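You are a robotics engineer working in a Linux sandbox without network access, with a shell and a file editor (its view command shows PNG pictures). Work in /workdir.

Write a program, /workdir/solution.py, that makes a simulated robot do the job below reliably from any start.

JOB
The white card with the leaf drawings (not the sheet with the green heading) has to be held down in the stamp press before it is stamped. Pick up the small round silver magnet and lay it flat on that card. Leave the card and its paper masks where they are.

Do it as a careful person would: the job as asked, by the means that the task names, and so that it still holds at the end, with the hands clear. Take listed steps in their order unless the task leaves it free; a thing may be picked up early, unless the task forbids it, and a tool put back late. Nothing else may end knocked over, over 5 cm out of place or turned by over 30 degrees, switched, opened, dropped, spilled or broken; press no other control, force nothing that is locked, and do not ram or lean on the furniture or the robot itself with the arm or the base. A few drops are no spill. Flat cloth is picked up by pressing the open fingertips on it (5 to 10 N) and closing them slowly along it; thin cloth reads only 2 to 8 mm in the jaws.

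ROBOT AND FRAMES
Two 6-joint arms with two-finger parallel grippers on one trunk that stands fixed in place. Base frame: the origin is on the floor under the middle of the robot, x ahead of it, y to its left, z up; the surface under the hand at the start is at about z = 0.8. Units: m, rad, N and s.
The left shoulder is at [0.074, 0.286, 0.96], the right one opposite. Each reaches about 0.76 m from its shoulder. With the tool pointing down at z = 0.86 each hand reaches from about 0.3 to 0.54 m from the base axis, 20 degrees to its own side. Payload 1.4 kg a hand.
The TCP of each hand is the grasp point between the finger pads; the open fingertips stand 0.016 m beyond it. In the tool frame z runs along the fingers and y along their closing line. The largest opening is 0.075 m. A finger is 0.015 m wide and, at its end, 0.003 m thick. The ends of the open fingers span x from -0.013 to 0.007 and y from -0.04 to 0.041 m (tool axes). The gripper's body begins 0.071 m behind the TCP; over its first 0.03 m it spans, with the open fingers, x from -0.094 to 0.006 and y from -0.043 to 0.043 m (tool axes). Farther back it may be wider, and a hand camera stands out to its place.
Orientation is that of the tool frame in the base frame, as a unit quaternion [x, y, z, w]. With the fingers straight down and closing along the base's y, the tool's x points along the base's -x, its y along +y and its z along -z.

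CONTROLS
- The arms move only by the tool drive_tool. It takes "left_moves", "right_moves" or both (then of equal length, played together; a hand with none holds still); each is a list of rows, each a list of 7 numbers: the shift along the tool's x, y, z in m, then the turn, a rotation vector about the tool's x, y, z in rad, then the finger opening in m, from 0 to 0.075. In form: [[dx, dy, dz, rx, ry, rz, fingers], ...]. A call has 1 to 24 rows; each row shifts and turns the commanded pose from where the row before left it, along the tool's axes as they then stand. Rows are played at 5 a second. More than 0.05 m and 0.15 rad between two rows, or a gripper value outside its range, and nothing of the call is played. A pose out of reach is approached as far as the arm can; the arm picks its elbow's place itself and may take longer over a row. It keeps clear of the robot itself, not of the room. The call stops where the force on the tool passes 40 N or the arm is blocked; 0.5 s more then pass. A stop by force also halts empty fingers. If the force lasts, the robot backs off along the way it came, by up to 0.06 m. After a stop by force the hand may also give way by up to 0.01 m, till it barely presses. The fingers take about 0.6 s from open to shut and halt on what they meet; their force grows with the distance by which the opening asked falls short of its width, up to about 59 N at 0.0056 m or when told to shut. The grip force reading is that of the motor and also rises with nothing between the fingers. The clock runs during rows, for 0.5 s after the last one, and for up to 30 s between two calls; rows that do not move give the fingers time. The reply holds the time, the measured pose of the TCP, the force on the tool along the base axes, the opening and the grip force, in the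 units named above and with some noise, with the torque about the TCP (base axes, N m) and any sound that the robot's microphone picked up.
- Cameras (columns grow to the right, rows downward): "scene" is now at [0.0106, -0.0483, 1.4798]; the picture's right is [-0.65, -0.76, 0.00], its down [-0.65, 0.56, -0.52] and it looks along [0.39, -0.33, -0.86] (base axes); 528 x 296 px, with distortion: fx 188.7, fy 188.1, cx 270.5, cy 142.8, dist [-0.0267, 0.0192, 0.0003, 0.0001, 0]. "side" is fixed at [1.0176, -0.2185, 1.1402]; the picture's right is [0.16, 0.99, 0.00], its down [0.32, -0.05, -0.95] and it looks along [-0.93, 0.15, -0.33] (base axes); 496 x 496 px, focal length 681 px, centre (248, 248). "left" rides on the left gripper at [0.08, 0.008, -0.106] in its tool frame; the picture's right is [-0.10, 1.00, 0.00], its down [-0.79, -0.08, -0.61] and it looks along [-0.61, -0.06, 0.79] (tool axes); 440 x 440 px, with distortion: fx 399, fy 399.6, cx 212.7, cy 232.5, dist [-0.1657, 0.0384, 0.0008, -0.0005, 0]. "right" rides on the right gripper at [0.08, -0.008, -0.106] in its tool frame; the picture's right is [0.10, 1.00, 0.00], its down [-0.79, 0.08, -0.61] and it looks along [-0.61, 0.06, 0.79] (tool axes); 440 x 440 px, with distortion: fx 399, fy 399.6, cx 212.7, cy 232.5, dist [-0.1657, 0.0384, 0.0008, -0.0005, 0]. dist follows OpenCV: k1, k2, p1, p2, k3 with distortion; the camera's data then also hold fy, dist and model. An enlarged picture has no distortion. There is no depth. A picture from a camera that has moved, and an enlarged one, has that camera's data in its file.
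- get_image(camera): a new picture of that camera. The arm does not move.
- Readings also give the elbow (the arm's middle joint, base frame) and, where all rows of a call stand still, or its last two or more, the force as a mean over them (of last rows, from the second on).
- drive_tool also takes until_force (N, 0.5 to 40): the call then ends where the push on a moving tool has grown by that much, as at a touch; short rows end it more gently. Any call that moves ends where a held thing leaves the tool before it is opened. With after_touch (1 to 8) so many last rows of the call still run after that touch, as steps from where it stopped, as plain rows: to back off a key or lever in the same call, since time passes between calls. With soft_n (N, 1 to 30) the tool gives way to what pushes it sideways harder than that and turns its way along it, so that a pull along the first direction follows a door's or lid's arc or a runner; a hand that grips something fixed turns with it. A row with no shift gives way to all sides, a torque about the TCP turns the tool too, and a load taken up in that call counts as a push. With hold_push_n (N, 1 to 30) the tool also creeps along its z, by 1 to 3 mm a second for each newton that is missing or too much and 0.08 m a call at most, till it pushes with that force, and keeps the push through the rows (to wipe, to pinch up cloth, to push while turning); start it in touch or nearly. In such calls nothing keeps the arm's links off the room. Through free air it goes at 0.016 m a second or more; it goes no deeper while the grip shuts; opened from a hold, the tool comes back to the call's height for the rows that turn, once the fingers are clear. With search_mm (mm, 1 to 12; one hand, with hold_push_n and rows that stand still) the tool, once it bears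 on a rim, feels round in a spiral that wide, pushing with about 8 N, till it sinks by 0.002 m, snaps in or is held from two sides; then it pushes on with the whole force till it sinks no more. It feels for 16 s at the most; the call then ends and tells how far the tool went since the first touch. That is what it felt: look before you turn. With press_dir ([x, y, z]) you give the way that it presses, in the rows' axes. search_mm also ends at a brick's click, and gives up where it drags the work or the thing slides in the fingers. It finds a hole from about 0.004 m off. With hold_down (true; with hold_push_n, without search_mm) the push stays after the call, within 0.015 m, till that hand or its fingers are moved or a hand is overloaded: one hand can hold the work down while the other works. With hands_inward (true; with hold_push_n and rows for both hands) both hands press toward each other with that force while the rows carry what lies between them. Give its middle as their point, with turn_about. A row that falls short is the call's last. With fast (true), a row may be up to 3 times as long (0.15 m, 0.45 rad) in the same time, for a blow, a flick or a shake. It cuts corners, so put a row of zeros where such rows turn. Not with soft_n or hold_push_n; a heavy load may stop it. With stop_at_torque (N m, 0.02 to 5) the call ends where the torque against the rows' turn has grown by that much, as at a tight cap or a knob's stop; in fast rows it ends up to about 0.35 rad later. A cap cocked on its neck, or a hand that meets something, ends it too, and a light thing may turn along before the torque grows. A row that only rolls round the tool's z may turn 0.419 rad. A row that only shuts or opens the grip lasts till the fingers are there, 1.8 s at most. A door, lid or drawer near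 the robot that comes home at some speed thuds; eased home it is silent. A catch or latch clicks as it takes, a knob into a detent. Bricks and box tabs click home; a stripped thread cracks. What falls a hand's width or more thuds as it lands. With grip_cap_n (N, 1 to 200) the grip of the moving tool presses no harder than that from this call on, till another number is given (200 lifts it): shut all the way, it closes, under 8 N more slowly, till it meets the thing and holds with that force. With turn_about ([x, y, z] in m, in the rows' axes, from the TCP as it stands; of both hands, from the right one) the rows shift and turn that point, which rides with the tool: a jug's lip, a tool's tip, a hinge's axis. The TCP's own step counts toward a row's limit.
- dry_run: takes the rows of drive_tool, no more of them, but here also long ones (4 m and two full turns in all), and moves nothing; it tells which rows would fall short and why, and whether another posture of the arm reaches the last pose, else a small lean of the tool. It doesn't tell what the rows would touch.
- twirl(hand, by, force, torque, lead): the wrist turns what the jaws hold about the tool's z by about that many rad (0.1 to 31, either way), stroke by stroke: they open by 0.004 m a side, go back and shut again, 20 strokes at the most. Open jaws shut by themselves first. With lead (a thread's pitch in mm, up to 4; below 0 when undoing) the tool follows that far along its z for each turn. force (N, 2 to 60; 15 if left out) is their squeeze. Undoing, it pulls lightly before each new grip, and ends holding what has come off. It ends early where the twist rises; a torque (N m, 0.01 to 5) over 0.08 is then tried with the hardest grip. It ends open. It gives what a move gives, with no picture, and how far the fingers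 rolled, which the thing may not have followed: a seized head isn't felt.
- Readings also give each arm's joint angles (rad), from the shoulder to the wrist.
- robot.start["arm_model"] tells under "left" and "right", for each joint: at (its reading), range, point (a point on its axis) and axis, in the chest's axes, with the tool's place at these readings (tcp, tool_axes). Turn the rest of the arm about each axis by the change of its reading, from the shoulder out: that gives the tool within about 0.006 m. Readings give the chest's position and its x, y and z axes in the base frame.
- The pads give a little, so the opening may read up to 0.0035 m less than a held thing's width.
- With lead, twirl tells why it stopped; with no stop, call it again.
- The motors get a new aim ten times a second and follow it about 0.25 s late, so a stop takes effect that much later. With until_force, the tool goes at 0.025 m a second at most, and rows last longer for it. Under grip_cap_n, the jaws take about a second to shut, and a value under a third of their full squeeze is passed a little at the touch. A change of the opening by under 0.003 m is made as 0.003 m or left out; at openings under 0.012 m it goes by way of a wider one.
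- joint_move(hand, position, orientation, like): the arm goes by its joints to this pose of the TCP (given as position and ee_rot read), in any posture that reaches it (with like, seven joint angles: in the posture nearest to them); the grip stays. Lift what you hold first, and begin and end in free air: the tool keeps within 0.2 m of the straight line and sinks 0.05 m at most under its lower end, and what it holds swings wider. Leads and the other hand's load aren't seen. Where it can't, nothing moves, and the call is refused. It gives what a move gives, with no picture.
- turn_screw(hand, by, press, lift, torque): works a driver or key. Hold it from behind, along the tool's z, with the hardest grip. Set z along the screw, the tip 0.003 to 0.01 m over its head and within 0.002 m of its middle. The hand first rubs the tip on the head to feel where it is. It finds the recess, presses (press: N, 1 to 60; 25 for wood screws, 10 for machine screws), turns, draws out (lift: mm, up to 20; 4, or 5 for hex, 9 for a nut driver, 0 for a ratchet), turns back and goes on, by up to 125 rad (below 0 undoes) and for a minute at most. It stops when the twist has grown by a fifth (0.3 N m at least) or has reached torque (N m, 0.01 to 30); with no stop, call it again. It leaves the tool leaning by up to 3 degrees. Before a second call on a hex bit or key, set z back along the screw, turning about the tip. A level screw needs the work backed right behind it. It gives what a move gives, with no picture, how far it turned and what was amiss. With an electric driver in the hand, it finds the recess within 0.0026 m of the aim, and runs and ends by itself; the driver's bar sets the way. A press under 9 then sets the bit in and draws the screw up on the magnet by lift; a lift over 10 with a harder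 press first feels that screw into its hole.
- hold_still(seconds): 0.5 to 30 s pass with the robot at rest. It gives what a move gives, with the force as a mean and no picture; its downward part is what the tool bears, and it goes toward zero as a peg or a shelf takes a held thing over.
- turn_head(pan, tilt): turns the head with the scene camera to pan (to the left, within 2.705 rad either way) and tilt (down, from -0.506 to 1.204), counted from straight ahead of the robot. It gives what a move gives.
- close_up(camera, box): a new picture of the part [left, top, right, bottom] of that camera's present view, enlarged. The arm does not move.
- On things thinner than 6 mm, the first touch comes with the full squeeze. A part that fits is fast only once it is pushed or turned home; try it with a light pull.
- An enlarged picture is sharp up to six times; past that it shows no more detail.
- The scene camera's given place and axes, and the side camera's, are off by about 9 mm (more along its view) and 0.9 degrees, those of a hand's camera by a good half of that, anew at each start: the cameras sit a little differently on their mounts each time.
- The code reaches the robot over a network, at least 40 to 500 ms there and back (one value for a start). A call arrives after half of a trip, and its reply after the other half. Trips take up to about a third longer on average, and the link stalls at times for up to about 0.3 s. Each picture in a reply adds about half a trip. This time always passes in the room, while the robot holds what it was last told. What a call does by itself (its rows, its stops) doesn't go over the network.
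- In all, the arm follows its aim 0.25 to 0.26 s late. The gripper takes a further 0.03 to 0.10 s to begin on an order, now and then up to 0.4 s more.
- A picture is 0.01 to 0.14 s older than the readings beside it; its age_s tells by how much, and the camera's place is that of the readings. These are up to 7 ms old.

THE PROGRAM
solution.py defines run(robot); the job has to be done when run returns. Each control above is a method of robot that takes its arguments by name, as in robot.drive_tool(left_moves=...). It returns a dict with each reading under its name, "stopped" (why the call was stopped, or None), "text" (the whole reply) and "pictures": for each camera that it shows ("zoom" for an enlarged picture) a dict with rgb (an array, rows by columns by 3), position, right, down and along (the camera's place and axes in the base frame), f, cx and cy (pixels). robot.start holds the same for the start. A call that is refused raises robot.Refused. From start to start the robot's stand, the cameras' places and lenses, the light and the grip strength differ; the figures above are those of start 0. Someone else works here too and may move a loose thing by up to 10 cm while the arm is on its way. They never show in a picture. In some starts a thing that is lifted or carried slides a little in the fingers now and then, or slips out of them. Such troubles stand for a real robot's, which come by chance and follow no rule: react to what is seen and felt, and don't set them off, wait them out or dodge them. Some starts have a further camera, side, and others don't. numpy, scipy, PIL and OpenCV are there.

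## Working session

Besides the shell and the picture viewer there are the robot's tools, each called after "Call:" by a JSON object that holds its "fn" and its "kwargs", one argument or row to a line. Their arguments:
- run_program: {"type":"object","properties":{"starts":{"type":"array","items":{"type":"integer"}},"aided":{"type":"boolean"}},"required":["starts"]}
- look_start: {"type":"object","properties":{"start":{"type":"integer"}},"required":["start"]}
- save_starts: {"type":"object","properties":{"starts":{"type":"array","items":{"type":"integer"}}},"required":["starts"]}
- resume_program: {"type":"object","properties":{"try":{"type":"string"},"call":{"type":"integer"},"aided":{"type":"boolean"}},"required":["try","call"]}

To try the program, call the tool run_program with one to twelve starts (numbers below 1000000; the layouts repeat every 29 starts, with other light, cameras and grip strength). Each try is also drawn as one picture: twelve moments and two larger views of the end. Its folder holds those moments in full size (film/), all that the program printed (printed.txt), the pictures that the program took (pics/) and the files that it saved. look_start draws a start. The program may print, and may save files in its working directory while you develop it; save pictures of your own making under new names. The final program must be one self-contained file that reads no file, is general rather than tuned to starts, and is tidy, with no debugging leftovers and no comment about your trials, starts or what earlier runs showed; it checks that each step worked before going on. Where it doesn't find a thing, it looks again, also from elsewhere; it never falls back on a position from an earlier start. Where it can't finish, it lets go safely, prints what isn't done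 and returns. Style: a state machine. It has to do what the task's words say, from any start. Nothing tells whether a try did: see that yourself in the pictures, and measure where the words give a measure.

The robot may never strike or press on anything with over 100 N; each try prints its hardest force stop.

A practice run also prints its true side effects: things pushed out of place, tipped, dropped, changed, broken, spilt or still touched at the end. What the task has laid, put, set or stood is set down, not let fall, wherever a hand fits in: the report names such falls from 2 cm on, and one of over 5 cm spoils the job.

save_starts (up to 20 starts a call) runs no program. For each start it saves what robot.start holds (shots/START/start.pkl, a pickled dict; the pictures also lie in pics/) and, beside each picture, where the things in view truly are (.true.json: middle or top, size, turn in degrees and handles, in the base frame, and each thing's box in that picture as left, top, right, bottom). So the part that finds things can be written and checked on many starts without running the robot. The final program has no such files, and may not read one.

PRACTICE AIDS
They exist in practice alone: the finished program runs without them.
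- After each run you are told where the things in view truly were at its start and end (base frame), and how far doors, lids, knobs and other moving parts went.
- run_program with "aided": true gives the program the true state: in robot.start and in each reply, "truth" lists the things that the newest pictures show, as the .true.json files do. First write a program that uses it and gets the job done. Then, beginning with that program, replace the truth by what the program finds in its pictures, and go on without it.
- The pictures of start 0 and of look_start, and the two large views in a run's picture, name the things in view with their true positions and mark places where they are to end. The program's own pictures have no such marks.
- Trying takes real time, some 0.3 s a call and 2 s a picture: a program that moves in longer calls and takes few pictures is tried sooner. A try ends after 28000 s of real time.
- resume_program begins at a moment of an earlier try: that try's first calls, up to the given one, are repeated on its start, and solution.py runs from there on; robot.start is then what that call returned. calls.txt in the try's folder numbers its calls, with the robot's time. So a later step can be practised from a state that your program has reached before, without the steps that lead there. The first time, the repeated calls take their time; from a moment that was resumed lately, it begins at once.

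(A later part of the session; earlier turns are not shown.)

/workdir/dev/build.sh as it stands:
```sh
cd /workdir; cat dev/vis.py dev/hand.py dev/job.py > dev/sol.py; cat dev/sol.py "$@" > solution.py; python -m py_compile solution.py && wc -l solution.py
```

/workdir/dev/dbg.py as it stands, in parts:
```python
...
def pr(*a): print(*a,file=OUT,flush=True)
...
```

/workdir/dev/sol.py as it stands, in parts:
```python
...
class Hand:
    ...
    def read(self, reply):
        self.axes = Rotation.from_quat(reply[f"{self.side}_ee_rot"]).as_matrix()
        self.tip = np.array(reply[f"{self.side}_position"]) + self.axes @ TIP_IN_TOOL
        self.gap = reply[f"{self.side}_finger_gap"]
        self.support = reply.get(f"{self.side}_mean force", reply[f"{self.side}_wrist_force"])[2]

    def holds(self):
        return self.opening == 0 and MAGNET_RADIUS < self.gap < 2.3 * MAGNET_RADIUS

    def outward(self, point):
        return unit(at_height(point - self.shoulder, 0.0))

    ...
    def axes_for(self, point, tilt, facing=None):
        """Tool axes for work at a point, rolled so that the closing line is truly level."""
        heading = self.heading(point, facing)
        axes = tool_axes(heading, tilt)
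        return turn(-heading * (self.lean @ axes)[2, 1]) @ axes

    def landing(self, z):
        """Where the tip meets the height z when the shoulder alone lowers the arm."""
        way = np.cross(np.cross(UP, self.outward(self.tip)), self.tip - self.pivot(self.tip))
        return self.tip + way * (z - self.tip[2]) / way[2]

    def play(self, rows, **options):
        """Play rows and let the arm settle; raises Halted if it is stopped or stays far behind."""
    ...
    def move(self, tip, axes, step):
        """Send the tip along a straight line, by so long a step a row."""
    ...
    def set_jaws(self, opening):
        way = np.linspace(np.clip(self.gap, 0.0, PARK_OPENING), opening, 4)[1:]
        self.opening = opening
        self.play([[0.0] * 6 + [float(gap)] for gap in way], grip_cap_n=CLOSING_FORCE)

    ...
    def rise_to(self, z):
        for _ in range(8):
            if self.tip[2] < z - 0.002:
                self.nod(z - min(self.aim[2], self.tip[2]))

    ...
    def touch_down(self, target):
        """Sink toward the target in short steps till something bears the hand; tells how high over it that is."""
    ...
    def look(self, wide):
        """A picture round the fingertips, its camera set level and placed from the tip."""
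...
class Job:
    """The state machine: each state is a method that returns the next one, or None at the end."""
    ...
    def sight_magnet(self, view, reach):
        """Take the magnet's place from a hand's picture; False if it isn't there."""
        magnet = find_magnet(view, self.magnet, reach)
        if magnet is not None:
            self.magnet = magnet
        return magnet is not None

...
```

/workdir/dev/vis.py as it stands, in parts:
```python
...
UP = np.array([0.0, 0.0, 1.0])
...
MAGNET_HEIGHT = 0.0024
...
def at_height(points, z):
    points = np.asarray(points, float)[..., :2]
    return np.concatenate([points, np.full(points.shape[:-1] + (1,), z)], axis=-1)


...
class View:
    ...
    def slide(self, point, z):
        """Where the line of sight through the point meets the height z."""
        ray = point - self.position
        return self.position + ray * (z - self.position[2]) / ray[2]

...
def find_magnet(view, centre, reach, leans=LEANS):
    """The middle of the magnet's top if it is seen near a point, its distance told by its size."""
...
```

Call:
{"fn": "run_program", "kwargs": {
  "starts": [21,24,26,28,30,34,35,25],
  "aided": true
}}

```text
start 21: the program ran to its end; ended at 89 s after 54 calls; force stops 0; side effects: none; picture: runs/013_start21/film.png
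truly, at the start (base frame, m): round magnet middle [0.55, 0.05, 0.803], turned -90.0 degrees; leaf card middle [0.43, -0.065, 0.809], turned -90.0 degrees; big acorn mask middle [0.376, -0.041, 0.808], turned -90.0 degrees; round acorn mask middle [0.409, -0.071, 0.808], turned -90.0 degrees; slim acorn mask middle [0.399, -0.052, 0.808], turned -90.0 degrees; beech leaf mask middle [0.429, -0.094, 0.809], turned -90.0 degrees; stamp press middle [0.43, -0.072, 0.808], turned -90.0 degrees; clear press lid middle [0.43, -0.232, 0.811], turned to 180.6 degrees (shut 0.0, open 180.0); birch leaf mask middle [0.443, -0.055, 0.809], turned -90.0 degrees; maple leaf mask middle [0.474, -0.086, 0.809], turned -90.0 degrees; tweezers leg middle [0.573, -0.261, 0.807], turned to -0.0 degrees (shut 0.0, open 4.0); scrap dish middle [0.525, -0.415, 0.815], turned -90.0 degrees; rust card base middle [0.565, 0.325, 0.8], turned -93.0 degrees; woodgrain stamp middle [0.62, -0.318, 0.804], turned -87.0 degrees; bone folder middle [0.576, 0.412, 0.803], turned -2.0 degrees; black craft mat middle [0.713, -0.063, 0.801], turned -90.0 degrees
truly, at the end (base frame, m): round magnet middle [0.414, -0.03, 0.81], turned -106.0 degrees; leaf card middle [0.43, -0.065, 0.809], turned -90.0 degrees; clear press lid middle [0.43, -0.232, 0.811], turned to 180.6 degrees (shut 0.0, open 180.0); scrap dish middle [0.525, -0.415, 0.815], turned -90.0 degrees; rust card base middle [0.565, 0.325, 0.8], turned -93.0 degrees; bone folder middle [0.576, 0.412, 0.803], turned -2.0 degrees; scoring board middle [0.58, 0.505, 0.805], turned -90.0 degrees; bent tweezers middle [0.577, -0.267, 0.81], turned 7.0 degrees; white card offcut middle [0.525, 0.625, 0.8], turned -111.0 degrees; tweezers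 leg middle [0.573, -0.261, 0.807], turned to -0.0 degrees (shut 0.0, open 4.0); woodgrain stamp middle [0.62, -0.318, 0.804], turned -87.0 degrees; beech leaf mask middle [0.429, -0.094, 0.809], turned -90.0 degrees; round acorn mask middle [0.409, -0.071, 0.808], turned -90.0 degrees; brown card offcut middle [0.55, 0.665, 0.8], turned -76.0 degrees; stamp press middle [0.43, -0.072, 0.808], turned -90.0 degrees; maple leaf mask middle [0.474, -0.085, 0.809], turned -90.0 degrees
truly, parts that move: clear press lid turns from 0 (shut) to 180 (open) degrees: 180.6 at the start, 180.6 to 180.6 on the way, 180.6 at the end; tweezers leg turns from 0 (shut) to 4 (open) degrees: -0 at the start, -0 to -0 on the way, -0 at the end
Done: the magnet lies flat on the leaf card.

start 24: the program ran to its end; ended at 195 s after 114 calls; force stops 0; side effects: none; picture: runs/013_start24/film.png
truly, at the start (base frame, m): round magnet middle [0.55, 0.05, 0.803], turned -90.0 degrees; leaf card middle [0.43, -0.065, 0.809], turned -90.0 degrees; big acorn mask middle [0.376, -0.041, 0.808], turned -90.0 degrees; slim acorn mask middle [0.399, -0.052, 0.808], turned -90.0 degrees; round acorn mask middle [0.409, -0.071, 0.808], turned -90.0 degrees; beech leaf mask middle [0.429, -0.094, 0.809], turned -90.0 degrees; stamp press middle [0.43, -0.072, 0.808], turned -90.0 degrees; birch leaf mask middle [0.443, -0.055, 0.809], turned -90.0 degrees; maple leaf mask middle [0.474, -0.086, 0.809], turned -90.0 degrees; clear press lid middle [0.43, -0.232, 0.811], turned to 180.6 degrees (shut 0.0, open 180.0); rust card base middle [0.565, 0.325, 0.8], turned -93.0 degrees; bone folder middle [0.576, 0.412, 0.803], turned -2.0 degrees
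truly, at the end (base frame, m): round magnet middle [0.415, -0.035, 0.81], turned 110.0 degrees; leaf card middle [0.431, -0.065, 0.809], turned -90.0 degrees; scrap dish middle [0.525, -0.415, 0.815], turned -90.0 degrees; clear press lid middle [0.43, -0.231, 0.811], turned to 180.6 degrees (shut 0.0, open 180.0); rust card base middle [0.565, 0.325, 0.8], turned -93.0 degrees; bone folder middle [0.576, 0.412, 0.803], turned -2.0 degrees; scoring board middle [0.58, 0.505, 0.805], turned -90.0 degrees; white card offcut middle [0.525, 0.625, 0.8], turned -111.0 degrees; bent tweezers middle [0.577, -0.268, 0.81], turned 7.0 degrees; tweezers leg middle [0.573, -0.261, 0.807], turned to -0.0 degrees (shut 0.0, open 4.0); woodgrain stamp middle [0.62, -0.318, 0.804], turned -87.0 degrees; brown card offcut middle [0.55, 0.665, 0.8], turned -76.0 degrees; beech leaf mask middle [0.43, -0.094, 0.809], turned -90.0 degrees; round acorn mask middle [0.409, -0.071, 0.808], turned -90.0 degrees; stamp press middle [0.43, -0.072, 0.808], turned -90.0 degrees; maple leaf mask middle [0.474, -0.085, 0.809], turned -90.0 degrees
truly, parts that move: clear press lid turns from 0 (shut) to 180 (open) degrees: 180.6 at the start, 180.6 to 180.6 on the way, 180.6 at the end; tweezers leg turns from 0 (shut) to 4 (open) degrees: -0 at the start, -0 to -0 on the way, -0 at the end
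Done: the magnet lies flat on the leaf card.

start 26: the program ran to its end; ended at 104 s after 75 calls; force stops 0; side effects: none; picture: runs/013_start26/film.png
truly, at the start (base frame, m): round magnet middle [0.55, 0.05, 0.803], turned -90.0 degrees; leaf card middle [0.43, -0.065, 0.809], turned -90.0 degrees; big acorn mask middle [0.376, -0.041, 0.808], turned -90.0 degrees; round acorn mask middle [0.409, -0.071, 0.808], turned -90.0 degrees; slim acorn mask middle [0.399, -0.052, 0.808], turned -90.0 degrees; beech leaf mask middle [0.429, -0.094, 0.809], turned -90.0 degrees; stamp press middle [0.43, -0.072, 0.808], turned -90.0 degrees; clear press lid middle [0.43, -0.232, 0.811], turned to 180.6 degrees (shut 0.0, open 180.0); birch leaf mask middle [0.443, -0.055, 0.809], turned -90.0 degrees; maple leaf mask middle [0.474, -0.086, 0.809], turned -90.0 degrees; rust card base middle [0.565, 0.325, 0.8], turned -93.0 degrees; scrap dish middle [0.525, -0.415, 0.815], turned -90.0 degrees; bone folder middle [0.576, 0.412, 0.803], turned -2.0 degrees
truly, at the end (base frame, m): round magnet middle [0.414, -0.028, 0.81], turned -106.0 degrees; leaf card middle [0.431, -0.065, 0.809], turned -90.0 degrees; clear press lid middle [0.43, -0.232, 0.811], turned to 180.6 degrees (shut 0.0, open 180.0); scrap dish middle [0.525, -0.415, 0.815], turned -90.0 degrees; rust card base middle [0.565, 0.325, 0.8], turned -93.0 degrees; bone folder middle [0.576, 0.412, 0.803], turned -2.0 degrees; scoring board middle [0.58, 0.505, 0.805], turned -90.0 degrees; white card offcut middle [0.525, 0.625, 0.8], turned -111.0 degrees; bent tweezers middle [0.577, -0.267, 0.81], turned 7.0 degrees; tweezers leg middle [0.573, -0.261, 0.807],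 turned to -0.0 degrees (shut 0.0, open 4.0); woodgrain stamp middle [0.62, -0.318, 0.804], turned -87.0 degrees; brown card offcut middle [0.55, 0.665, 0.8], turned -76.0 degrees; beech leaf mask middle [0.43, -0.094, 0.809], turned -90.0 degrees; round acorn mask middle [0.409, -0.071, 0.808], turned -90.0 degrees; stamp press middle [0.431, -0.072, 0.808], turned -90.0 degrees; maple leaf mask middle [0.475, -0.085, 0.809], turned -90.0 degrees
truly, parts that move: clear press lid turns from 0 (shut) to 180 (open) degrees: 180.6 at the start, 180.6 to 180.6 on the way, 180.6 at the end; tweezers leg turns from 0 (shut) to 4 (open) degrees: -0 at the start, -0 to -0 on the way, -0 at the end
Done: the magnet lies flat on the leaf card.

start 28: the program ran to its end; ended at 112 s after 74 calls; force stops 0; side effects: none; picture: runs/013_start28/film.png
truly, at the start (base frame, m): round magnet middle [0.55, 0.05, 0.803], turned -90.0 degrees; leaf card middle [0.43, -0.065, 0.809], turned -90.0 degrees; big acorn mask middle [0.376, -0.041, 0.808], turned -90.0 degrees; slim acorn mask middle [0.399, -0.052, 0.808], turned -90.0 degrees; round acorn mask middle [0.409, -0.071, 0.808], turned -90.0 degrees; beech leaf mask middle [0.429, -0.094, 0.809], turned -90.0 degrees; stamp press middle [0.43, -0.072, 0.808], turned -90.0 degrees; birch leaf mask middle [0.443, -0.055, 0.809], turned -90.0 degrees; clear press lid middle [0.43, -0.232, 0.811], turned to 180.6 degrees (shut 0.0, open 180.0); maple leaf mask middle [0.474, -0.086, 0.809], turned -90.0 degrees; rust card base middle [0.565, 0.325, 0.8], turned -93.0 degrees; bone folder middle [0.576, 0.412, 0.803], turned -2.0 degrees
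truly, at the end (base frame, m): round magnet middle [0.417, -0.03, 0.81], turned -106.0 degrees; leaf card middle [0.43, -0.065, 0.809], turned -90.0 degrees; clear press lid middle [0.43, -0.232, 0.811], turned to 180.6 degrees (shut 0.0, open 180.0); scrap dish middle [0.525, -0.415, 0.815], turned -90.0 degrees; rust card base middle [0.565, 0.325, 0.8], turned -93.0 degrees; bone folder middle [0.576, 0.412, 0.803], turned -2.0 degrees; scoring board middle [0.58, 0.505, 0.805], turned -90.0 degrees; bent tweezers middle [0.577, -0.267, 0.81], turned 7.0 degrees; white card offcut middle [0.525, 0.625, 0.8], turned -111.0 degrees; tweezers leg middle [0.573, -0.261, 0.807], turned to -0.0 degrees (shut 0.0, open 4.0); woodgrain stamp middle [0.62, -0.318, 0.804], turned -87.0 degrees; beech leaf mask middle [0.429, -0.094, 0.809], turned -90.0 degrees; brown card offcut middle [0.55, 0.665, 0.8], turned -76.0 degrees; round acorn mask middle [0.409, -0.071, 0.808], turned -90.0 degrees; stamp press middle [0.43, -0.073, 0.808], turned -90.0 degrees; maple leaf mask middle [0.474, -0.086, 0.809], turned -90.0 degrees
truly, parts that move: clear press lid turns from 0 (shut) to 180 (open) degrees: 180.6 at the start, 180.6 to 180.6 on the way, 180.6 at the end; tweezers leg turns from 0 (shut) to 4 (open) degrees: -0 at the start, -0 to -0 on the way, -0 at the end
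Done: the magnet lies flat on the leaf card.

start 30: the program ran to its end; ended at 81 s after 51 calls; force stops 0; side effects: none; picture: runs/013_start30/film.png
truly, at the start (base frame, m): round magnet middle [0.55, 0.1, 0.803], turned -90.0 degrees; leaf card middle [0.43, -0.015, 0.809], turned -90.0 degrees; clear press lid middle [0.43, -0.182, 0.811], turned to 180.6 degrees (shut 0.0, open 180.0); round acorn mask middle [0.409, -0.021, 0.808], turned -90.0 degrees; beech leaf mask middle [0.429, -0.044, 0.809], turned -90.0 degrees; big acorn mask middle [0.376, 0.009, 0.808], turned -90.0 degrees; slim acorn mask middle [0.399, -0.002, 0.808], turned -90.0 degrees; stamp press middle [0.43, -0.022, 0.808], turned -90.0 degrees; birch leaf mask middle [0.443, -0.005, 0.809], turned -90.0 degrees; maple leaf mask middle [0.474, -0.036, 0.809], turned -90.0 degrees; bent tweezers middle [0.577, -0.217, 0.81], turned 7.0 degrees; tweezers leg middle [0.573, -0.211, 0.807], turned to -0.0 degrees (shut 0.0, open 4.0); scrap dish middle [0.525, -0.365, 0.815], turned -90.0 degrees; rust card base middle [0.565, 0.375, 0.8], turned -93.0 degrees; woodgrain stamp middle [0.62, -0.268, 0.804], turned -87.0 degrees
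truly, at the end (base frame, m): round magnet middle [0.419, 0.017, 0.81], turned -105.0 degrees; leaf card middle [0.43, -0.015, 0.809], turned -90.0 degrees; scrap dish middle [0.525, -0.365, 0.815], turned -90.0 degrees; rust card base middle [0.565, 0.375, 0.8], turned -93.0 degrees; clear press lid middle [0.43, -0.181, 0.811], turned to 180.6 degrees (shut 0.0, open 180.0); bone folder middle [0.576, 0.462, 0.803], turned -2.0 degrees; scoring board middle [0.58, 0.555, 0.805], turned -90.0 degrees; bent tweezers middle [0.577, -0.217, 0.81], turned 7.0 degrees; white card offcut middle [0.525, 0.675, 0.8], turned -111.0 degrees; tweezers leg middle [0.573, -0.211, 0.807], turned to -0.0 degrees (shut 0.0, open 4.0); woodgrain stamp middle [0.62, -0.268, 0.804], turned -87.0 degrees; brown card offcut middle [0.55, 0.715, 0.8], turned -76.0 degrees; beech leaf mask middle [0.429, -0.044, 0.809], turned -90.0 degrees; big acorn mask middle [0.376, 0.01, 0.808], turned -90.0 degrees; round acorn mask middle [0.408, -0.021, 0.808], turned -90.0 degrees; slim acorn mask middle [0.399, -0.002, 0.808], turned -90.0 degrees
truly, parts that move: clear press lid turns from 0 (shut) to 180 (open) degrees: 180.6 at the start, 180.6 to 180.6 on the way, 180.6 at the end; tweezers leg turns from 0 (shut) to 4 (open) degrees: -0 at the start, -0 to -0 on the way, -0 at the end
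Done: the magnet lies flat on the leaf card.

start 34: the program ran to its end; ended at 86 s after 52 calls; force stops 0; side effects: none; picture: runs/013_start34/film.png
truly, at the start (base frame, m): round magnet middle [0.55, 0.05, 0.803], turned -90.0 degrees; leaf card middle [0.43, -0.065, 0.809], turned -90.0 degrees; big acorn mask middle [0.376, -0.041, 0.808], turned -90.0 degrees; round acorn mask middle [0.409, -0.071, 0.808], turned -90.0 degrees; slim acorn mask middle [0.399, -0.052, 0.808], turned -90.0 degrees; beech leaf mask middle [0.429, -0.094, 0.809], turned -90.0 degrees; stamp press middle [0.43, -0.072, 0.808], turned -90.0 degrees; clear press lid middle [0.43, -0.232, 0.811], turned to 180.6 degrees (shut 0.0, open 180.0); birch leaf mask middle [0.443, -0.055, 0.809], turned -90.0 degrees; maple leaf mask middle [0.474, -0.086, 0.809], turned -90.0 degrees; rust card base middle [0.565, 0.325, 0.8], turned -93.0 degrees; scrap dish middle [0.525, -0.415, 0.815], turned -90.0 degrees; bone folder middle [0.576, 0.412, 0.803], turned -2.0 degrees; black craft mat middle [0.713, -0.063, 0.801], turned -90.0 degrees
truly, at the end (base frame, m): round magnet middle [0.418, -0.031, 0.81], turned -107.0 degrees; leaf card middle [0.431, -0.067, 0.809], turned -90.0 degrees; clear press lid middle [0.43, -0.234, 0.811], turned to 180.6 degrees (shut 0.0, open 180.0); scrap dish middle [0.525, -0.415, 0.815], turned -90.0 degrees; rust card base middle [0.565, 0.325, 0.8], turned -93.0 degrees; bone folder middle [0.576, 0.412, 0.803], turned -2.0 degrees; scoring board middle [0.58, 0.505, 0.805], turned -90.0 degrees; white card offcut middle [0.525, 0.625, 0.8], turned -111.0 degrees; bent tweezers middle [0.577, -0.267, 0.81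], turned 7.0 degrees; tweezers leg middle [0.573, -0.261, 0.807], turned to -0.0 degrees (shut 0.0, open 4.0); beech leaf mask middle [0.43, -0.096, 0.809], turned -90.0 degrees; woodgrain stamp middle [0.62, -0.318, 0.804], turned -87.0 degrees; brown card offcut middle [0.55, 0.665, 0.8], turned -76.0 degrees; round acorn mask middle [0.409, -0.073, 0.808], turned -90.0 degrees; stamp press middle [0.431, -0.074, 0.808], turned -90.0 degrees; maple leaf mask middle [0.474, -0.088, 0.809], turned -90.0 degrees
truly, parts that move: clear press lid turns from 0 (shut) to 180 (open) degrees: 180.6 at the start, 180.6 to 180.6 on the way, 180.6 at the end; tweezers leg turns from 0 (shut) to 4 (open) degrees: -0 at the start, -0 to -0 on the way, -0 at the end
Done: the magnet lies flat on the leaf card.

start 35: the program ran to its end; ended at 94 s after 70 calls; force stops 0; side effects: none; picture: runs/013_start35/film.png
truly, at the start (base frame, m): round magnet middle [0.55, -0.05, 0.803], turned -90.0 degrees; leaf card middle [0.43, -0.165, 0.809], turned -90.0 degrees; round acorn mask middle [0.409, -0.171, 0.808], turned -90.0 degrees; big acorn mask middle [0.376, -0.141, 0.808], turned -90.0 degrees; slim acorn mask middle [0.399, -0.152, 0.808], turned -90.0 degrees; beech leaf mask middle [0.429, -0.194, 0.809], turned -90.0 degrees; stamp press middle [0.43, -0.172, 0.808], turned -90.0 degrees; clear press lid middle [0.43, -0.332, 0.811], turned to 180.6 degrees (shut 0.0, open 180.0); birch leaf mask middle [0.443, -0.155, 0.809], turned -90.0 degrees; maple leaf mask middle [0.474, -0.186, 0.809], turned -90.0 degrees; white card offcut middle [0.525, 0.525, 0.8], turned -111.0 degrees; scoring board middle [0.58, 0.405, 0.805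], turned -90.0 degrees; brown card offcut middle [0.55, 0.565, 0.8], turned -76.0 degrees; bone folder middle [0.576, 0.312, 0.803], turned -2.0 degrees; rust card base middle [0.565, 0.225, 0.8], turned -93.0 degrees; scrap dish middle [0.525, -0.515, 0.815], turned -90.0 degrees
truly, at the end (base frame, m): round magnet middle [0.413, -0.136, 0.81], turned -91.0 degrees; leaf card middle [0.43, -0.166, 0.809], turned -90.0 degrees; clear press lid middle [0.43, -0.333, 0.811], turned to 180.6 degrees (shut 0.0, open 180.0); scrap dish middle [0.525, -0.515, 0.815], turned -90.0 degrees; beech leaf mask middle [0.429, -0.195, 0.809], turned -90.0 degrees; white card offcut middle [0.525, 0.525, 0.8], turned -111.0 degrees; round acorn mask middle [0.408, -0.172, 0.808], turned -90.0 degrees; bent tweezers middle [0.577, -0.367, 0.81], turned 7.0 degrees; slim acorn mask middle [0.399, -0.153, 0.808], turned -90.0 degrees; stamp press middle [0.43, -0.173, 0.808], turned -90.0 degrees; big acorn mask middle [0.376, -0.142, 0.808], turned -90.0 degrees; tweezers leg middle [0.573, -0.361, 0.807], turned to -0.0 degrees (shut 0.0, open 4.0); maple leaf mask middle [0.474, -0.186, 0.809], turned -90.0 degrees; scoring board middle [0.58, 0.405, 0.805], turned -90.0 degrees; birch leaf mask middle [0.443, -0.156, 0.809], turned -90.0 degrees; brown card offcut middle [0.55, 0.565, 0.8], turned -76.0 degrees
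truly, parts that move: clear press lid turns from 0 (shut) to 180 (open) degrees: 180.6 at the start, 180.6 to 180.6 on the way, 180.6 at the end; tweezers leg turns from 0 (shut) to 4 (open) degrees: -0 at the start, -0 to -0 on the way, -0 at the end
Done: the magnet lies flat on the leaf card.

start 25: the program ran to its end; ended at 82 s after 54 calls; force stops 0; side effects: none; picture: runs/013_start25/film.png
truly, at the start (base frame, m): round magnet middle [0.55, 0.05, 0.803], turned -90.0 degrees; leaf card middle [0.43, -0.065, 0.809], turned -90.0 degrees; big acorn mask middle [0.376, -0.041, 0.808], turned -90.0 degrees; round acorn mask middle [0.409, -0.071, 0.808], turned -90.0 degrees; slim acorn mask middle [0.399, -0.052, 0.808], turned -90.0 degrees; beech leaf mask middle [0.429, -0.094, 0.809], turned -90.0 degrees; stamp press middle [0.43, -0.072, 0.808], turned -90.0 degrees; birch leaf mask middle [0.443, -0.055, 0.809], turned -90.0 degrees; clear press lid middle [0.43, -0.232, 0.811], turned to 180.6 degrees (shut 0.0, open 180.0); maple leaf mask middle [0.474, -0.086, 0.809], turned -90.0 degrees; tweezers leg middle [0.573, -0.261, 0.807], turned to -0.0 degrees (shut 0.0, open 4.0); scrap dish middle [0.525, -0.415, 0.815], turned -90.0 degrees; woodgrain stamp middle [0.62, -0.318, 0.804], turned -87.0 degrees; rust card base middle [0.565, 0.325, 0.8], turned -93.0 degrees; black craft mat middle [0.713, -0.063, 0.801], turned -90.0 degrees
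truly, at the end (base frame, m): round magnet middle [0.419, -0.033, 0.81], turned -106.0 degrees; leaf card middle [0.43, -0.065, 0.809], turned -90.0 degrees; clear press lid middle [0.43, -0.232, 0.811], turned to 180.6 degrees (shut 0.0, open 180.0); scrap dish middle [0.525, -0.415, 0.815], turned -90.0 degrees; rust card base middle [0.565, 0.325, 0.8], turned -93.0 degrees; bone folder middle [0.576, 0.412, 0.803], turned -2.0 degrees; scoring board middle [0.58, 0.505, 0.805], turned -90.0 degrees; white card offcut middle [0.525, 0.625, 0.8], turned -111.0 degrees; bent tweezers middle [0.577, -0.267, 0.81], turned 7.0 degrees; tweezers leg middle [0.573, -0.261, 0.807], turned to -0.0 degrees (shut 0.0, open 4.0); woodgrain stamp middle [0.62, -0.318, 0.804], turned -87.0 degrees; beech leaf mask middle [0.429, -0.094, 0.809], turned -90.0 degrees; brown card offcut middle [0.55, 0.665, 0.8], turned -76.0 degrees; round acorn mask middle [0.409, -0.071, 0.808], turned -90.0 degrees; stamp press middle [0.43, -0.072, 0.808], turned -90.0 degrees; maple leaf mask middle [0.474, -0.085, 0.809], turned -90.0 degrees
truly, parts that move: clear press lid turns from 0 (shut) to 180 (open) degrees: 180.6 at the start, 180.6 to 180.6 on the way, 180.6 at the end; tweezers leg turns from 0 (shut) to 4 (open) degrees: -0 at the start, -0 to -0 on the way, -0 at the end
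Done: the magnet lies flat on the leaf card.
```

```bash
cd /workdir; cat > dev/summ.py <<'EOF'
import sys,glob,re
for d in sorted(glob.glob(f'/workdir/runs/{sys.argv[1]}_*'),key=lambda s:int(s.split('start')[1])):
    t=open(d+'/out.txt').read();o=[]
    for l in t.split('\n'):
        w=l.split()
        if not w: continue
        if w[0]=='STATE' and w[1] not in('seek_card','seek_magnet','choose_hand'): o.append(w[1][:5]+(':'+w[4][0] if w[1]=='approach' else ''))
        elif 'RETRY' in l and 'did not stay' not in l: o.append('<'+l.split('RETRY ')[1][-22:]+'>')
        elif w[0]=='!!': o.append('!!'+' '.join(w[2:])[:50])
        elif w[0]=='touch_down': o.append('td%s/%s'%(w[1],w[3]))
        elif w[0]=='inside_by' and float(w[1])>-55: o.append('in'+w[1])
        elif w[0]=='NOTE': o.append('\n    '+l.strip())
    print(d.split('/')[-1],' '.join(o[1:]),'|',re.findall(r'pic \d+ \w+ (\(.*)',t)[-1:])
EOF
python dev/summ.py 013
```

```text
013_start21 appro:l desce strad td-1.6/34.1 grasp carry set_d td-0.9/17.4 relea clear in20.0 | ['([0.414, -0.03, 0.81], 1)']
013_start24 appro:l desce strad td-1.0/33.8 grasp !!stopped in row 10 (left hand): the held thing left <s kept being cut short> clear appro:l desce strad td-1.1/35.3 grasp carry !!stopped in row 11 (left hand): the held thing left <s kept being cut short> clear in-52.8 appro:l desce strad td-0.7/35.3 grasp carry set_d td-1.2/17.5 relea clear in24.4 | ['([0.415, -0.035, 0.81], 1)']
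013_start25 appro:l desce strad td-1.6/34.0 grasp carry set_d td-0.3/17.3 relea clear in21.7 | ['([0.419, -0.033, 0.81], 1)']
013_start26 appro:l desce strad td-1.9/34.0 <ept missing the magnet> strad td0.4/34.0 grasp carry set_d td-1.4/17.3 relea clear in18.8 | ['([0.414, -0.028, 0.81], 1)']
013_start28 appro:l desce strad td-2.0/34.1 <ept missing the magnet> strad td0.1/34.1 grasp carry set_d td-1.0/17.3 relea clear in19.1 | ['([0.417, -0.03, 0.81], 1)']
013_start30 appro:l desce strad td-1.9/34.0 grasp carry set_d td-0.8/17.3 relea clear in22.3 | ['([0.419, 0.017, 0.81], 1)']
013_start34 appro:l desce strad td-1.5/34.1 grasp carry set_d td0.3/17.4 relea clear in18.3 | ['([0.418, -0.031, 0.81], 1)']
013_start35 appro:r desce strad td-2.6/34.0 <ept missing the magnet> strad td-0.1/34.0 grasp carry set_d td-2.9/17.3 relea clear in23.5 | ['([0.413, -0.136, 0.81], 1)']
```

```bash
cd /workdir && cat > dev/miss.py <<'EOF'
import sys,glob,re
import numpy as np
for run in sys.argv[1:]:
  for d in sorted(glob.glob(f'/workdir/runs/{run}_*'),key=lambda s:int(s.split('start')[1])):
    st=None;o=[];prev=None;cur=None
    for l in open(d+'/out.txt'):
        w=l.split()
        if not w: continue
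        if w[0]=='STATE': before,st,side=st,w[1],w[4]
        if w[0]=='look': tip=np.array(eval(l.split('tip')[1]))
        if w[0]=='likeness': lk=w[1]
        if w[0]=='find_magnet' and w[1]!='None':
            prev,cur=cur,np.array(eval(l.split('find_magnet')[1]))
            if st=='straddle':
                out=cur[:2]-[74,286 if side=='left' else -286];out/=np.linalg.norm(out);sd=np.array([-out[1],out[0]])
                dz=cur[2]-tip[2]-2.4
                o.append('[%s ctl %.1f size %.1f slid %.1f side %.1f lk %s]'%(before[:3],(prev-tip)[:2]@out,(cur-tip)[:2]@out,(cur-tip)[:2]@out+dz*1.5,(cur-tip)[:2]@sd,lk))
    print(d.split('/')[-1],*o)
EOF
python dev/miss.py 013; sed -n '/STATE descend/,/STATE grasp/p' runs/013_start35/out.txt | cut -c1-110 | head -32
```

```text
013_start21 [des ctl -0.6 size 0.1 slid -0.5 side 2.0 lk 0.97]
013_start24 [des ctl 0.8 size 1.9 slid 1.7 side -0.6 lk 0.87] [des ctl -0.1 size 0.5 slid 0.3 side -1.7 lk 0.82] [des ctl 0.3 size 1.2 slid 0.8 side -0.3 lk 0.87]
013_start25 [des ctl -1.2 size 0.8 slid 0.2 side -0.7 lk 0.95]
013_start26 [des ctl 1.2 size 1.5 slid 2.4 side 0.8 lk 0.86] [str ctl -2.5 size -1.5 slid -1.7 side 1.5 lk 0.93]
013_start28 [des ctl 1.3 size 2.7 slid 2.9 side -1.5 lk 0.91] [str ctl -0.0 size -0.2 slid -0.2 side -0.0 lk 0.95]
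013_start30 [des ctl 0.1 size 1.1 slid 0.9 side 1.3 lk 0.99]
013_start34 [des ctl 1.0 size 1.8 slid 1.9 side -1.1 lk 0.91]
013_start35 [des ctl 0.4 size 1.2 slid 2.6 side -0.9 lk 0.88] [str ctl -2.3 size -2.1 slid -1.2 side -1.4 lk 0.90]
STATE descend call 13 right tip [537.3, -70.9, 855.3] aimz 851.0 gap 34.0 tilt 26
   pic 14 right ([0.55, -0.05, 0.803], 0)
    look tip [547.9, -52.9, 824.9]
    likeness 0.82 r 8.58 lean [ 0. -2.] at [545.2, -49.2, 812.6]
    find_magnet [547.9, -47.5, 810.3]
STATE straddle call 15 right tip [547.9, -52.9, 824.9] aimz 820.6 gap 34.0 tilt 26
    swing side 3.8 -> [546.4, -48.4, 824.6] lag 3.9 f 0.1
    swing out 4.8 -> [549.6, -46.2, 825.7] lag 3.7 f 0.2
    swing out 1.9 -> [551.2, -45.2, 826.3] lag 3.7 f -0.1
    swing z -3.0 -> [553.3, -43.9, 826.8] lag 7.2 f 1.4
    swing out -1.4 -> [551.9, -44.9, 825.1] lag 5.9 f 0.8
    swing z -3.0 -> [550.4, -45.2, 821.9] lag 5.7 f 0.3
    swing z -3.0 -> [550.4, -45.0, 820.7] lag 7.5 f 1.6
    swing z -3.0 -> [549.7, -45.6, 817.7] lag 7.5 f 1.4
    swing z -3.0 -> [548.6, -45.8, 813.6] lag 6.4 f 1.1
    swing z -3.0 -> [547.1, -46.9, 807.4] lag 3.2 f 0.3
    swing z -3.0 -> [547.6, -46.7, 807.5] lag 6.2 f 1.2
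    swing z -3.0 -> [547.1, -46.8, 805.5] lag 7.3 f 1.7
    swing z -3.0 -> [546.9, -46.5, 805.4] lag 10.2 f 1.7
    swing z -3.0 -> [547.0, -46.6, 805.3] lag 13.1 f 4.4
    touch_down -2.6 gap 34.0
   pic 29 right ([0.55, -0.05, 0.803], 0)
    look tip [547.0, -46.6, 805.3]
    likeness 0.88 r 8.60 lean [ 1. -2.] at [546.1, -48.2, 810.3]
    find_magnet [548.5, -46.8, 808.6]
    retry RETRY the fingertips kept missing the magnet
STATE straddle call 30 right tip [547.0, -46.6, 805.3] aimz 792.2 gap 34.0 tilt 26
    swing z 22.5 -> [548.0, -46.1, 806.7] lag -8.1 f -0.3
    swing z 8.0 -> [549.4, -45.2, 813.5] lag -9.4 f -1.1
    swing out 1.7 -> [549.3, -45.0, 813.5] lag -9.9 f -1.3
    swing out 1.7 -> [551.8, -44.3, 814.7] lag -9.3 f -0.8
    swing z -3.0 -> [551.4, -44.8, 814.6] lag -6.3 f -0.7
```

```bash
cd /workdir && cat dev/grips.py | head -30; cat dev/exp7.py; python dev/grips.py 008 011 2>&1 | cut -c1-130 | tail -45
```

```text
import sys,glob,re
import numpy as np
for pat in sys.argv[1:]:
  for d in sorted(glob.glob(f'/workdir/runs/{pat}_*'),key=lambda s:int(s.split('start')[1])):
    L=open(d+'/out.txt').read().split('\n')
    for i,l in enumerate(L):
        if l.startswith('STATE grasp'):
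            j=max(k for k in range(i) if 'find_discs' in L[k])
            c,r,s=eval(L[j].split('find_discs')[1])[0]
            tip=np.array(eval(re.search(r'tip (\[.*?\])',l).group(1)));sh=np.array([60,300 if 'left' in l else -300,0])
            fw=(tip-sh)*[1,1,0];fw/=np.linalg.norm(fw);lf=np.cross([0,0,1],fw)
            k=min(k for k in range(i,len(L)) if 'set_jaws' in L[k])
            t2=np.array(eval(re.search(r'tip (\[.*?\])',L[k]).group(1)))
            nxt=[x.split()[1] for x in L[i+1:] if x.startswith('STATE')][:3]
            print(d.split('/')[-1],'off %.1f %.1f r %.1f s %.2f shift %.1f %.1f z %.1f'%((c-tip)@fw,(c-tip)@lf,r,s,(t2-tip)@fw,(t2-tip)[2],tip[2]),L[k].split()[2],nxt)
CALL_LIMIT=380
def _run(robot):
    job=Job(robot);state=job.clear_view
    def T(n):
        for e in robot.log[::-1]:
            t=[t for t in e[2]['truth'] if t['name']==n]
            if t: return np.array(t[0]['centre']),t[0]['tilt']
    for cycle in range(6):
        for _ in range(20):
            if state==job.carry or state is None: break
            try: state=state()
            except Halted: pr('RES lost at lift');state=job.recover
        if state!=job.carry: return
        hand=job.hand;force=[12,30,6][cycle%3];t0=robot.log[-1][2]['t']
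        s=np.sign(hand.shoulder[1]);out=[]
        try:
            hand.play([],grip_cap_n=force)
            for k in range(8):
                p=np.array([.53,s*.19,hand.aim[2]]) if k%2==0 else np.array([.55,s*.06,hand.aim[2]])
                hand.move(p,hand.axes_for(p,job.tilt),.01)
                m,tl=T('round magnet');d=(m-hand.tip)*1000
                if k%2: out.append((round(d@hand.outward(p)),round(d[2]),tl,mm(hand.gap)))
                if k in(0,7): hand.look(wide=False)
            hand.move(at_height(p,job.ground+.012),hand.aim_axes,.005)
            pr('RES ok',force,out);out=None
            hand.touch_down(at_height(p,job.ground));hand.set_jaws(.027)
            job.magnet=hand.tip+UP*MAGNET_HEIGHT;hand.rise_to(job.ground+.02);state=job.approach
        except Halted as e:
            pr('RES lost',force,'after %.0f s'%(robot.log[-1][2]['t']-t0),k,str(e)[:18],out,mm(hand.tip),T('round magnet'));state=job.recover
008_start24 off -0.8 -0.3 r 8.8 s 0.88 shift 1.9 -0.1 z 802.8 17.9 ['carry', 'set_down', 'release']
008_start25 off 0.4 -0.7 r 8.8 s 0.93 shift 1.4 -0.2 z 811.8 17.7 ['carry', 'set_down', 'release']
008_start26 off 1.1 0.5 r 8.9 s 0.84 shift 1.8 -0.1 z 803.2 17.5 ['carry', 'set_down', 'recover']
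008_start26 off -0.7 -0.1 r 9.2 s 1.00 shift 2.8 0.1 z 810.4 17.8 ['carry', 'set_down', 'release']
008_start27 off -0.2 -1.4 r 8.8 s 0.89 shift 1.3 -0.3 z 802.0 17.9 ['carry', 'set_down', 'release']
008_start28 off -1.2 0.1 r 8.8 s 0.96 shift 0.8 0.0 z 813.0 17.5 ['carry', 'set_down', 'recover']
008_start28 off 0.5 -0.1 r 8.8 s 0.95 shift 1.1 0.1 z 812.0 17.5 ['carry', 'set_down', 'release']
008_start29 off 0.8 0.6 r 8.9 s 0.87 shift 2.2 0.0 z 799.1 17.7 ['carry', 'set_down', 'release']
008_start30 off 0.8 0.7 r 8.8 s 0.98 shift 1.3 0.3 z 806.9 17.8 ['carry', 'set_down', 'recover']
008_start30 off -1.2 -0.5 r 8.9 s 0.91 shift 0.5 -0.1 z 806.3 17.6 ['carry', 'set_down', 'release']
008_start31 off 0.4 -0.7 r 8.8 s 0.90 shift 2.0 0.2 z 801.2 17.6 ['carry', 'set_down', 'release']
008_start32 off 0.1 -1.7 r 8.9 s 0.90 shift 1.6 -0.2 z 816.7 17.6 ['carry', 'set_down', 'release']
008_start33 off 0.1 2.1 r 8.8 s 0.97 shift 1.1 0.0 z 804.1 17.8 ['carry', 'set_down', 'release']
008_start34 off 1.8 -0.6 r 8.8 s 0.91 shift 1.8 0.1 z 807.8 17.7 ['carry', 'recover', 'clear_view']
008_start34 off 1.1 -0.7 r 8.9 s 0.62 shift 1.6 -0.1 z 804.3 17.4 ['carry', 'set_down', 'release']
008_start35 off 1.5 -0.6 r 9.0 s 0.82 shift 1.7 0.2 z 805.1 17.5 ['carry', 'set_down', 'recover']
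008_start35 off -1.2 0.5 r 8.9 s 0.93 shift 1.3 0.1 z 810.7 17.6 ['carry', 'recover', 'clear_view']
008_start35 off 0.8 -0.2 r 9.0 s 0.92 shift 2.0 0.0 z 810.1 17.8 ['recover', 'clear_view', 'seek_card']
011_start21 off -0.8 0.5 r 8.8 s 0.97 shift 1.8 0.0 z 809.5 17.8 ['approach', 'descend', 'straddle']
011_start21 off 0.6 0.4 r 8.8 s 0.98 shift 0.5 0.0 z 808.7 17.6 ['approach', 'descend', 'straddle']
011_start21 off 1.4 2.0 r 8.8 s 0.98 shift 1.2 -0.3 z 808.7 17.8 ['approach', 'descend', 'straddle']
011_start21 off -0.4 2.7 r 8.7 s 1.00 shift 0.7 0.1 z 808.5 17.8 ['recover', 'clear_view', 'seek_card']
011_start21 off -0.6 -1.0 r 8.8 s 0.98 shift 0.3 0.1 z 807.8 17.6 ['approach', 'descend', 'straddle']
011_start21 off -0.1 1.8 r 8.7 s 1.00 shift 0.6 -0.2 z 808.7 17.6 []
011_start24 off -0.7 -0.7 r 8.8 s 0.88 shift 0.9 -0.3 z 802.7 17.9 ['recover', 'clear_view', 'seek_card']
011_start24 off 0.4 -0.2 r 8.9 s 0.88 shift 3.0 0.1 z 802.5 17.5 ['recover', 'clear_view', 'seek_card']
011_start24 off 1.3 -0.5 r 8.9 s 0.93 shift 2.2 -0.1 z 801.9 17.5 ['approach', 'descend', 'straddle']
011_start24 off 0.3 1.5 r 8.8 s 0.88 shift 3.9 0.3 z 802.5 17.9 ['recover', 'clear_view', 'seek_card']
011_start24 off 1.1 0.6 r 8.9 s 0.94 shift 0.9 0.0 z 802.1 17.5 ['recover', 'clear_view', 'seek_card']
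011_start24 off 0.1 -0.5 r 8.8 s 0.95 shift 0.7 0.1 z 802.0 17.5 ['approach', 'descend', 'straddle']
011_start24 off -0.1 1.6 r 8.8 s 0.88 shift 2.6 -0.2 z 802.8 17.9 []
011_start25 off 1.1 0.3 r 8.8 s 0.92 shift 1.0 0.1 z 811.2 17.8 ['approach', 'descend', 'straddle']
011_start25 off 0.3 0.1 r 8.8 s 0.93 shift 2.8 0.6 z 810.6 17.7 ['approach', 'descend', 'straddle']
011_start25 off -1.0 -0.2 r 8.8 s 0.94 shift 0.7 -0.1 z 810.9 17.5 ['approach', 'descend', 'straddle']
011_start25 off 2.0 1.0 r 8.8 s 0.97 shift 0.2 -0.2 z 810.3 17.7 ['recover', 'clear_view', 'seek_card']
011_start25 off -0.4 1.6 r 8.8 s 0.93 shift 0.3 0.0 z 811.8 17.5 ['approach', 'descend', 'straddle']
011_start25 off -0.6 1.5 r 8.8 s 0.97 shift 1.6 -0.2 z 811.1 17.8 []
011_start34 off 0.2 -0.6 r 8.8 s 0.88 shift 1.1 0.3 z 807.8 17.7 ['approach', 'descend', 'straddle']
011_start34 off 1.0 -2.4 r 8.8 s 0.91 shift 3.8 0.2 z 807.0 17.7 ['approach', 'descend', 'straddle']
011_start34 off 0.5 -2.6 r 8.8 s 0.88 shift 3.0 0.2 z 807.6 17.7 ['recover', 'clear_view', 'seek_card']
011_start34 off 0.7 0.5 r 8.8 s 0.94 shift 0.5 -0.3 z 806.2 17.4 ['recover', 'clear_view', 'seek_card']
011_start34 off -1.5 0.2 r 8.8 s 0.91 shift 0.6 0.0 z 806.4 17.4 ['approach', 'descend', 'straddle']
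011_start34 off 0.5 -1.3 r 8.8 s 0.94 shift 0.5 -0.2 z 807.2 17.7 []
```

```bash
cd /workdir && cat > dev/exp8.py <<'EOF'
CALL_LIMIT=480
def _run(robot):
    job=Job(robot);state=job.clear_view
    job.retry=lambda s,t:s
    def T(n):
        for e in robot.log[::-1]:
            t=[t for t in e[2]['truth'] if t['name']==n]
            if t: return np.array(t[0]['centre']),t[0]['tilt']
    for lead in (1,3,-2,5,2,-3.5,4,0,6.5):
        for _ in range(20):
            if state==job.straddle or state is None: break
            try: state=state()
            except Halted: state=job.clear_view
        if state!=job.straddle: return
        hand=job.hand;out=hand.outward(job.magnet);home=job.magnet.copy()
        hand.rise_to(job.magnet[2]+.007);hand.touch_down(job.magnet-MAGNET_HEIGHT*UP-out*lead/1000)
        v=hand.look(wide=False);job.sight_magnet(v,.025);m=v.slide(job.magnet,hand.tip[2]+MAGNET_HEIGHT)
        t0=hand.tip;job.ground=t0[2];res='miss %.1f'%((m-t0)@out*1000)
        try:
            hand.set_jaws(0.0);res+=' shift %.1f gap %.1f'%((hand.tip-t0)@out*1000,hand.gap*1000)
            hand.play([],grip_cap_n=30);res+=' %.1f'%(hand.gap*1000)
            hand.rise_to(job.ground+.012);res+=' lifted %.1f'%(hand.gap*1000)
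            if hand.holds():
                v=hand.look(wide=False);m=find_magnet(v,hand.tip+MAGNET_HEIGHT*UP,.02)
                if m is not None: res+=' inhand %.1f %.1f tilt %s'%((m-hand.tip)@out*1000,(m-hand.tip)[2]*1000,T('round magnet')[1])
                s=np.sign(hand.shoulder[1])
                for p in([.53,s*.16],[.55,s*.06]):
                    p=at_height(p,hand.aim[2]);hand.move(p,hand.axes_for(p,job.tilt),.01)
                hand.touch_down(hand.landing(job.ground));res+=' down %.1f'%(hand.gap*1000)
                job.magnet=hand.tip+UP*MAGNET_HEIGHT
            hand.set_jaws(.027)
        except Halted: res+=' LOST';job.magnet=at_height(hand.tip,job.ground)
        pr('RES',res);state=job.approach
EOF
bash dev/build.sh dev/dbg.py dev/exp8.py
```

```text
776 solution.py
```

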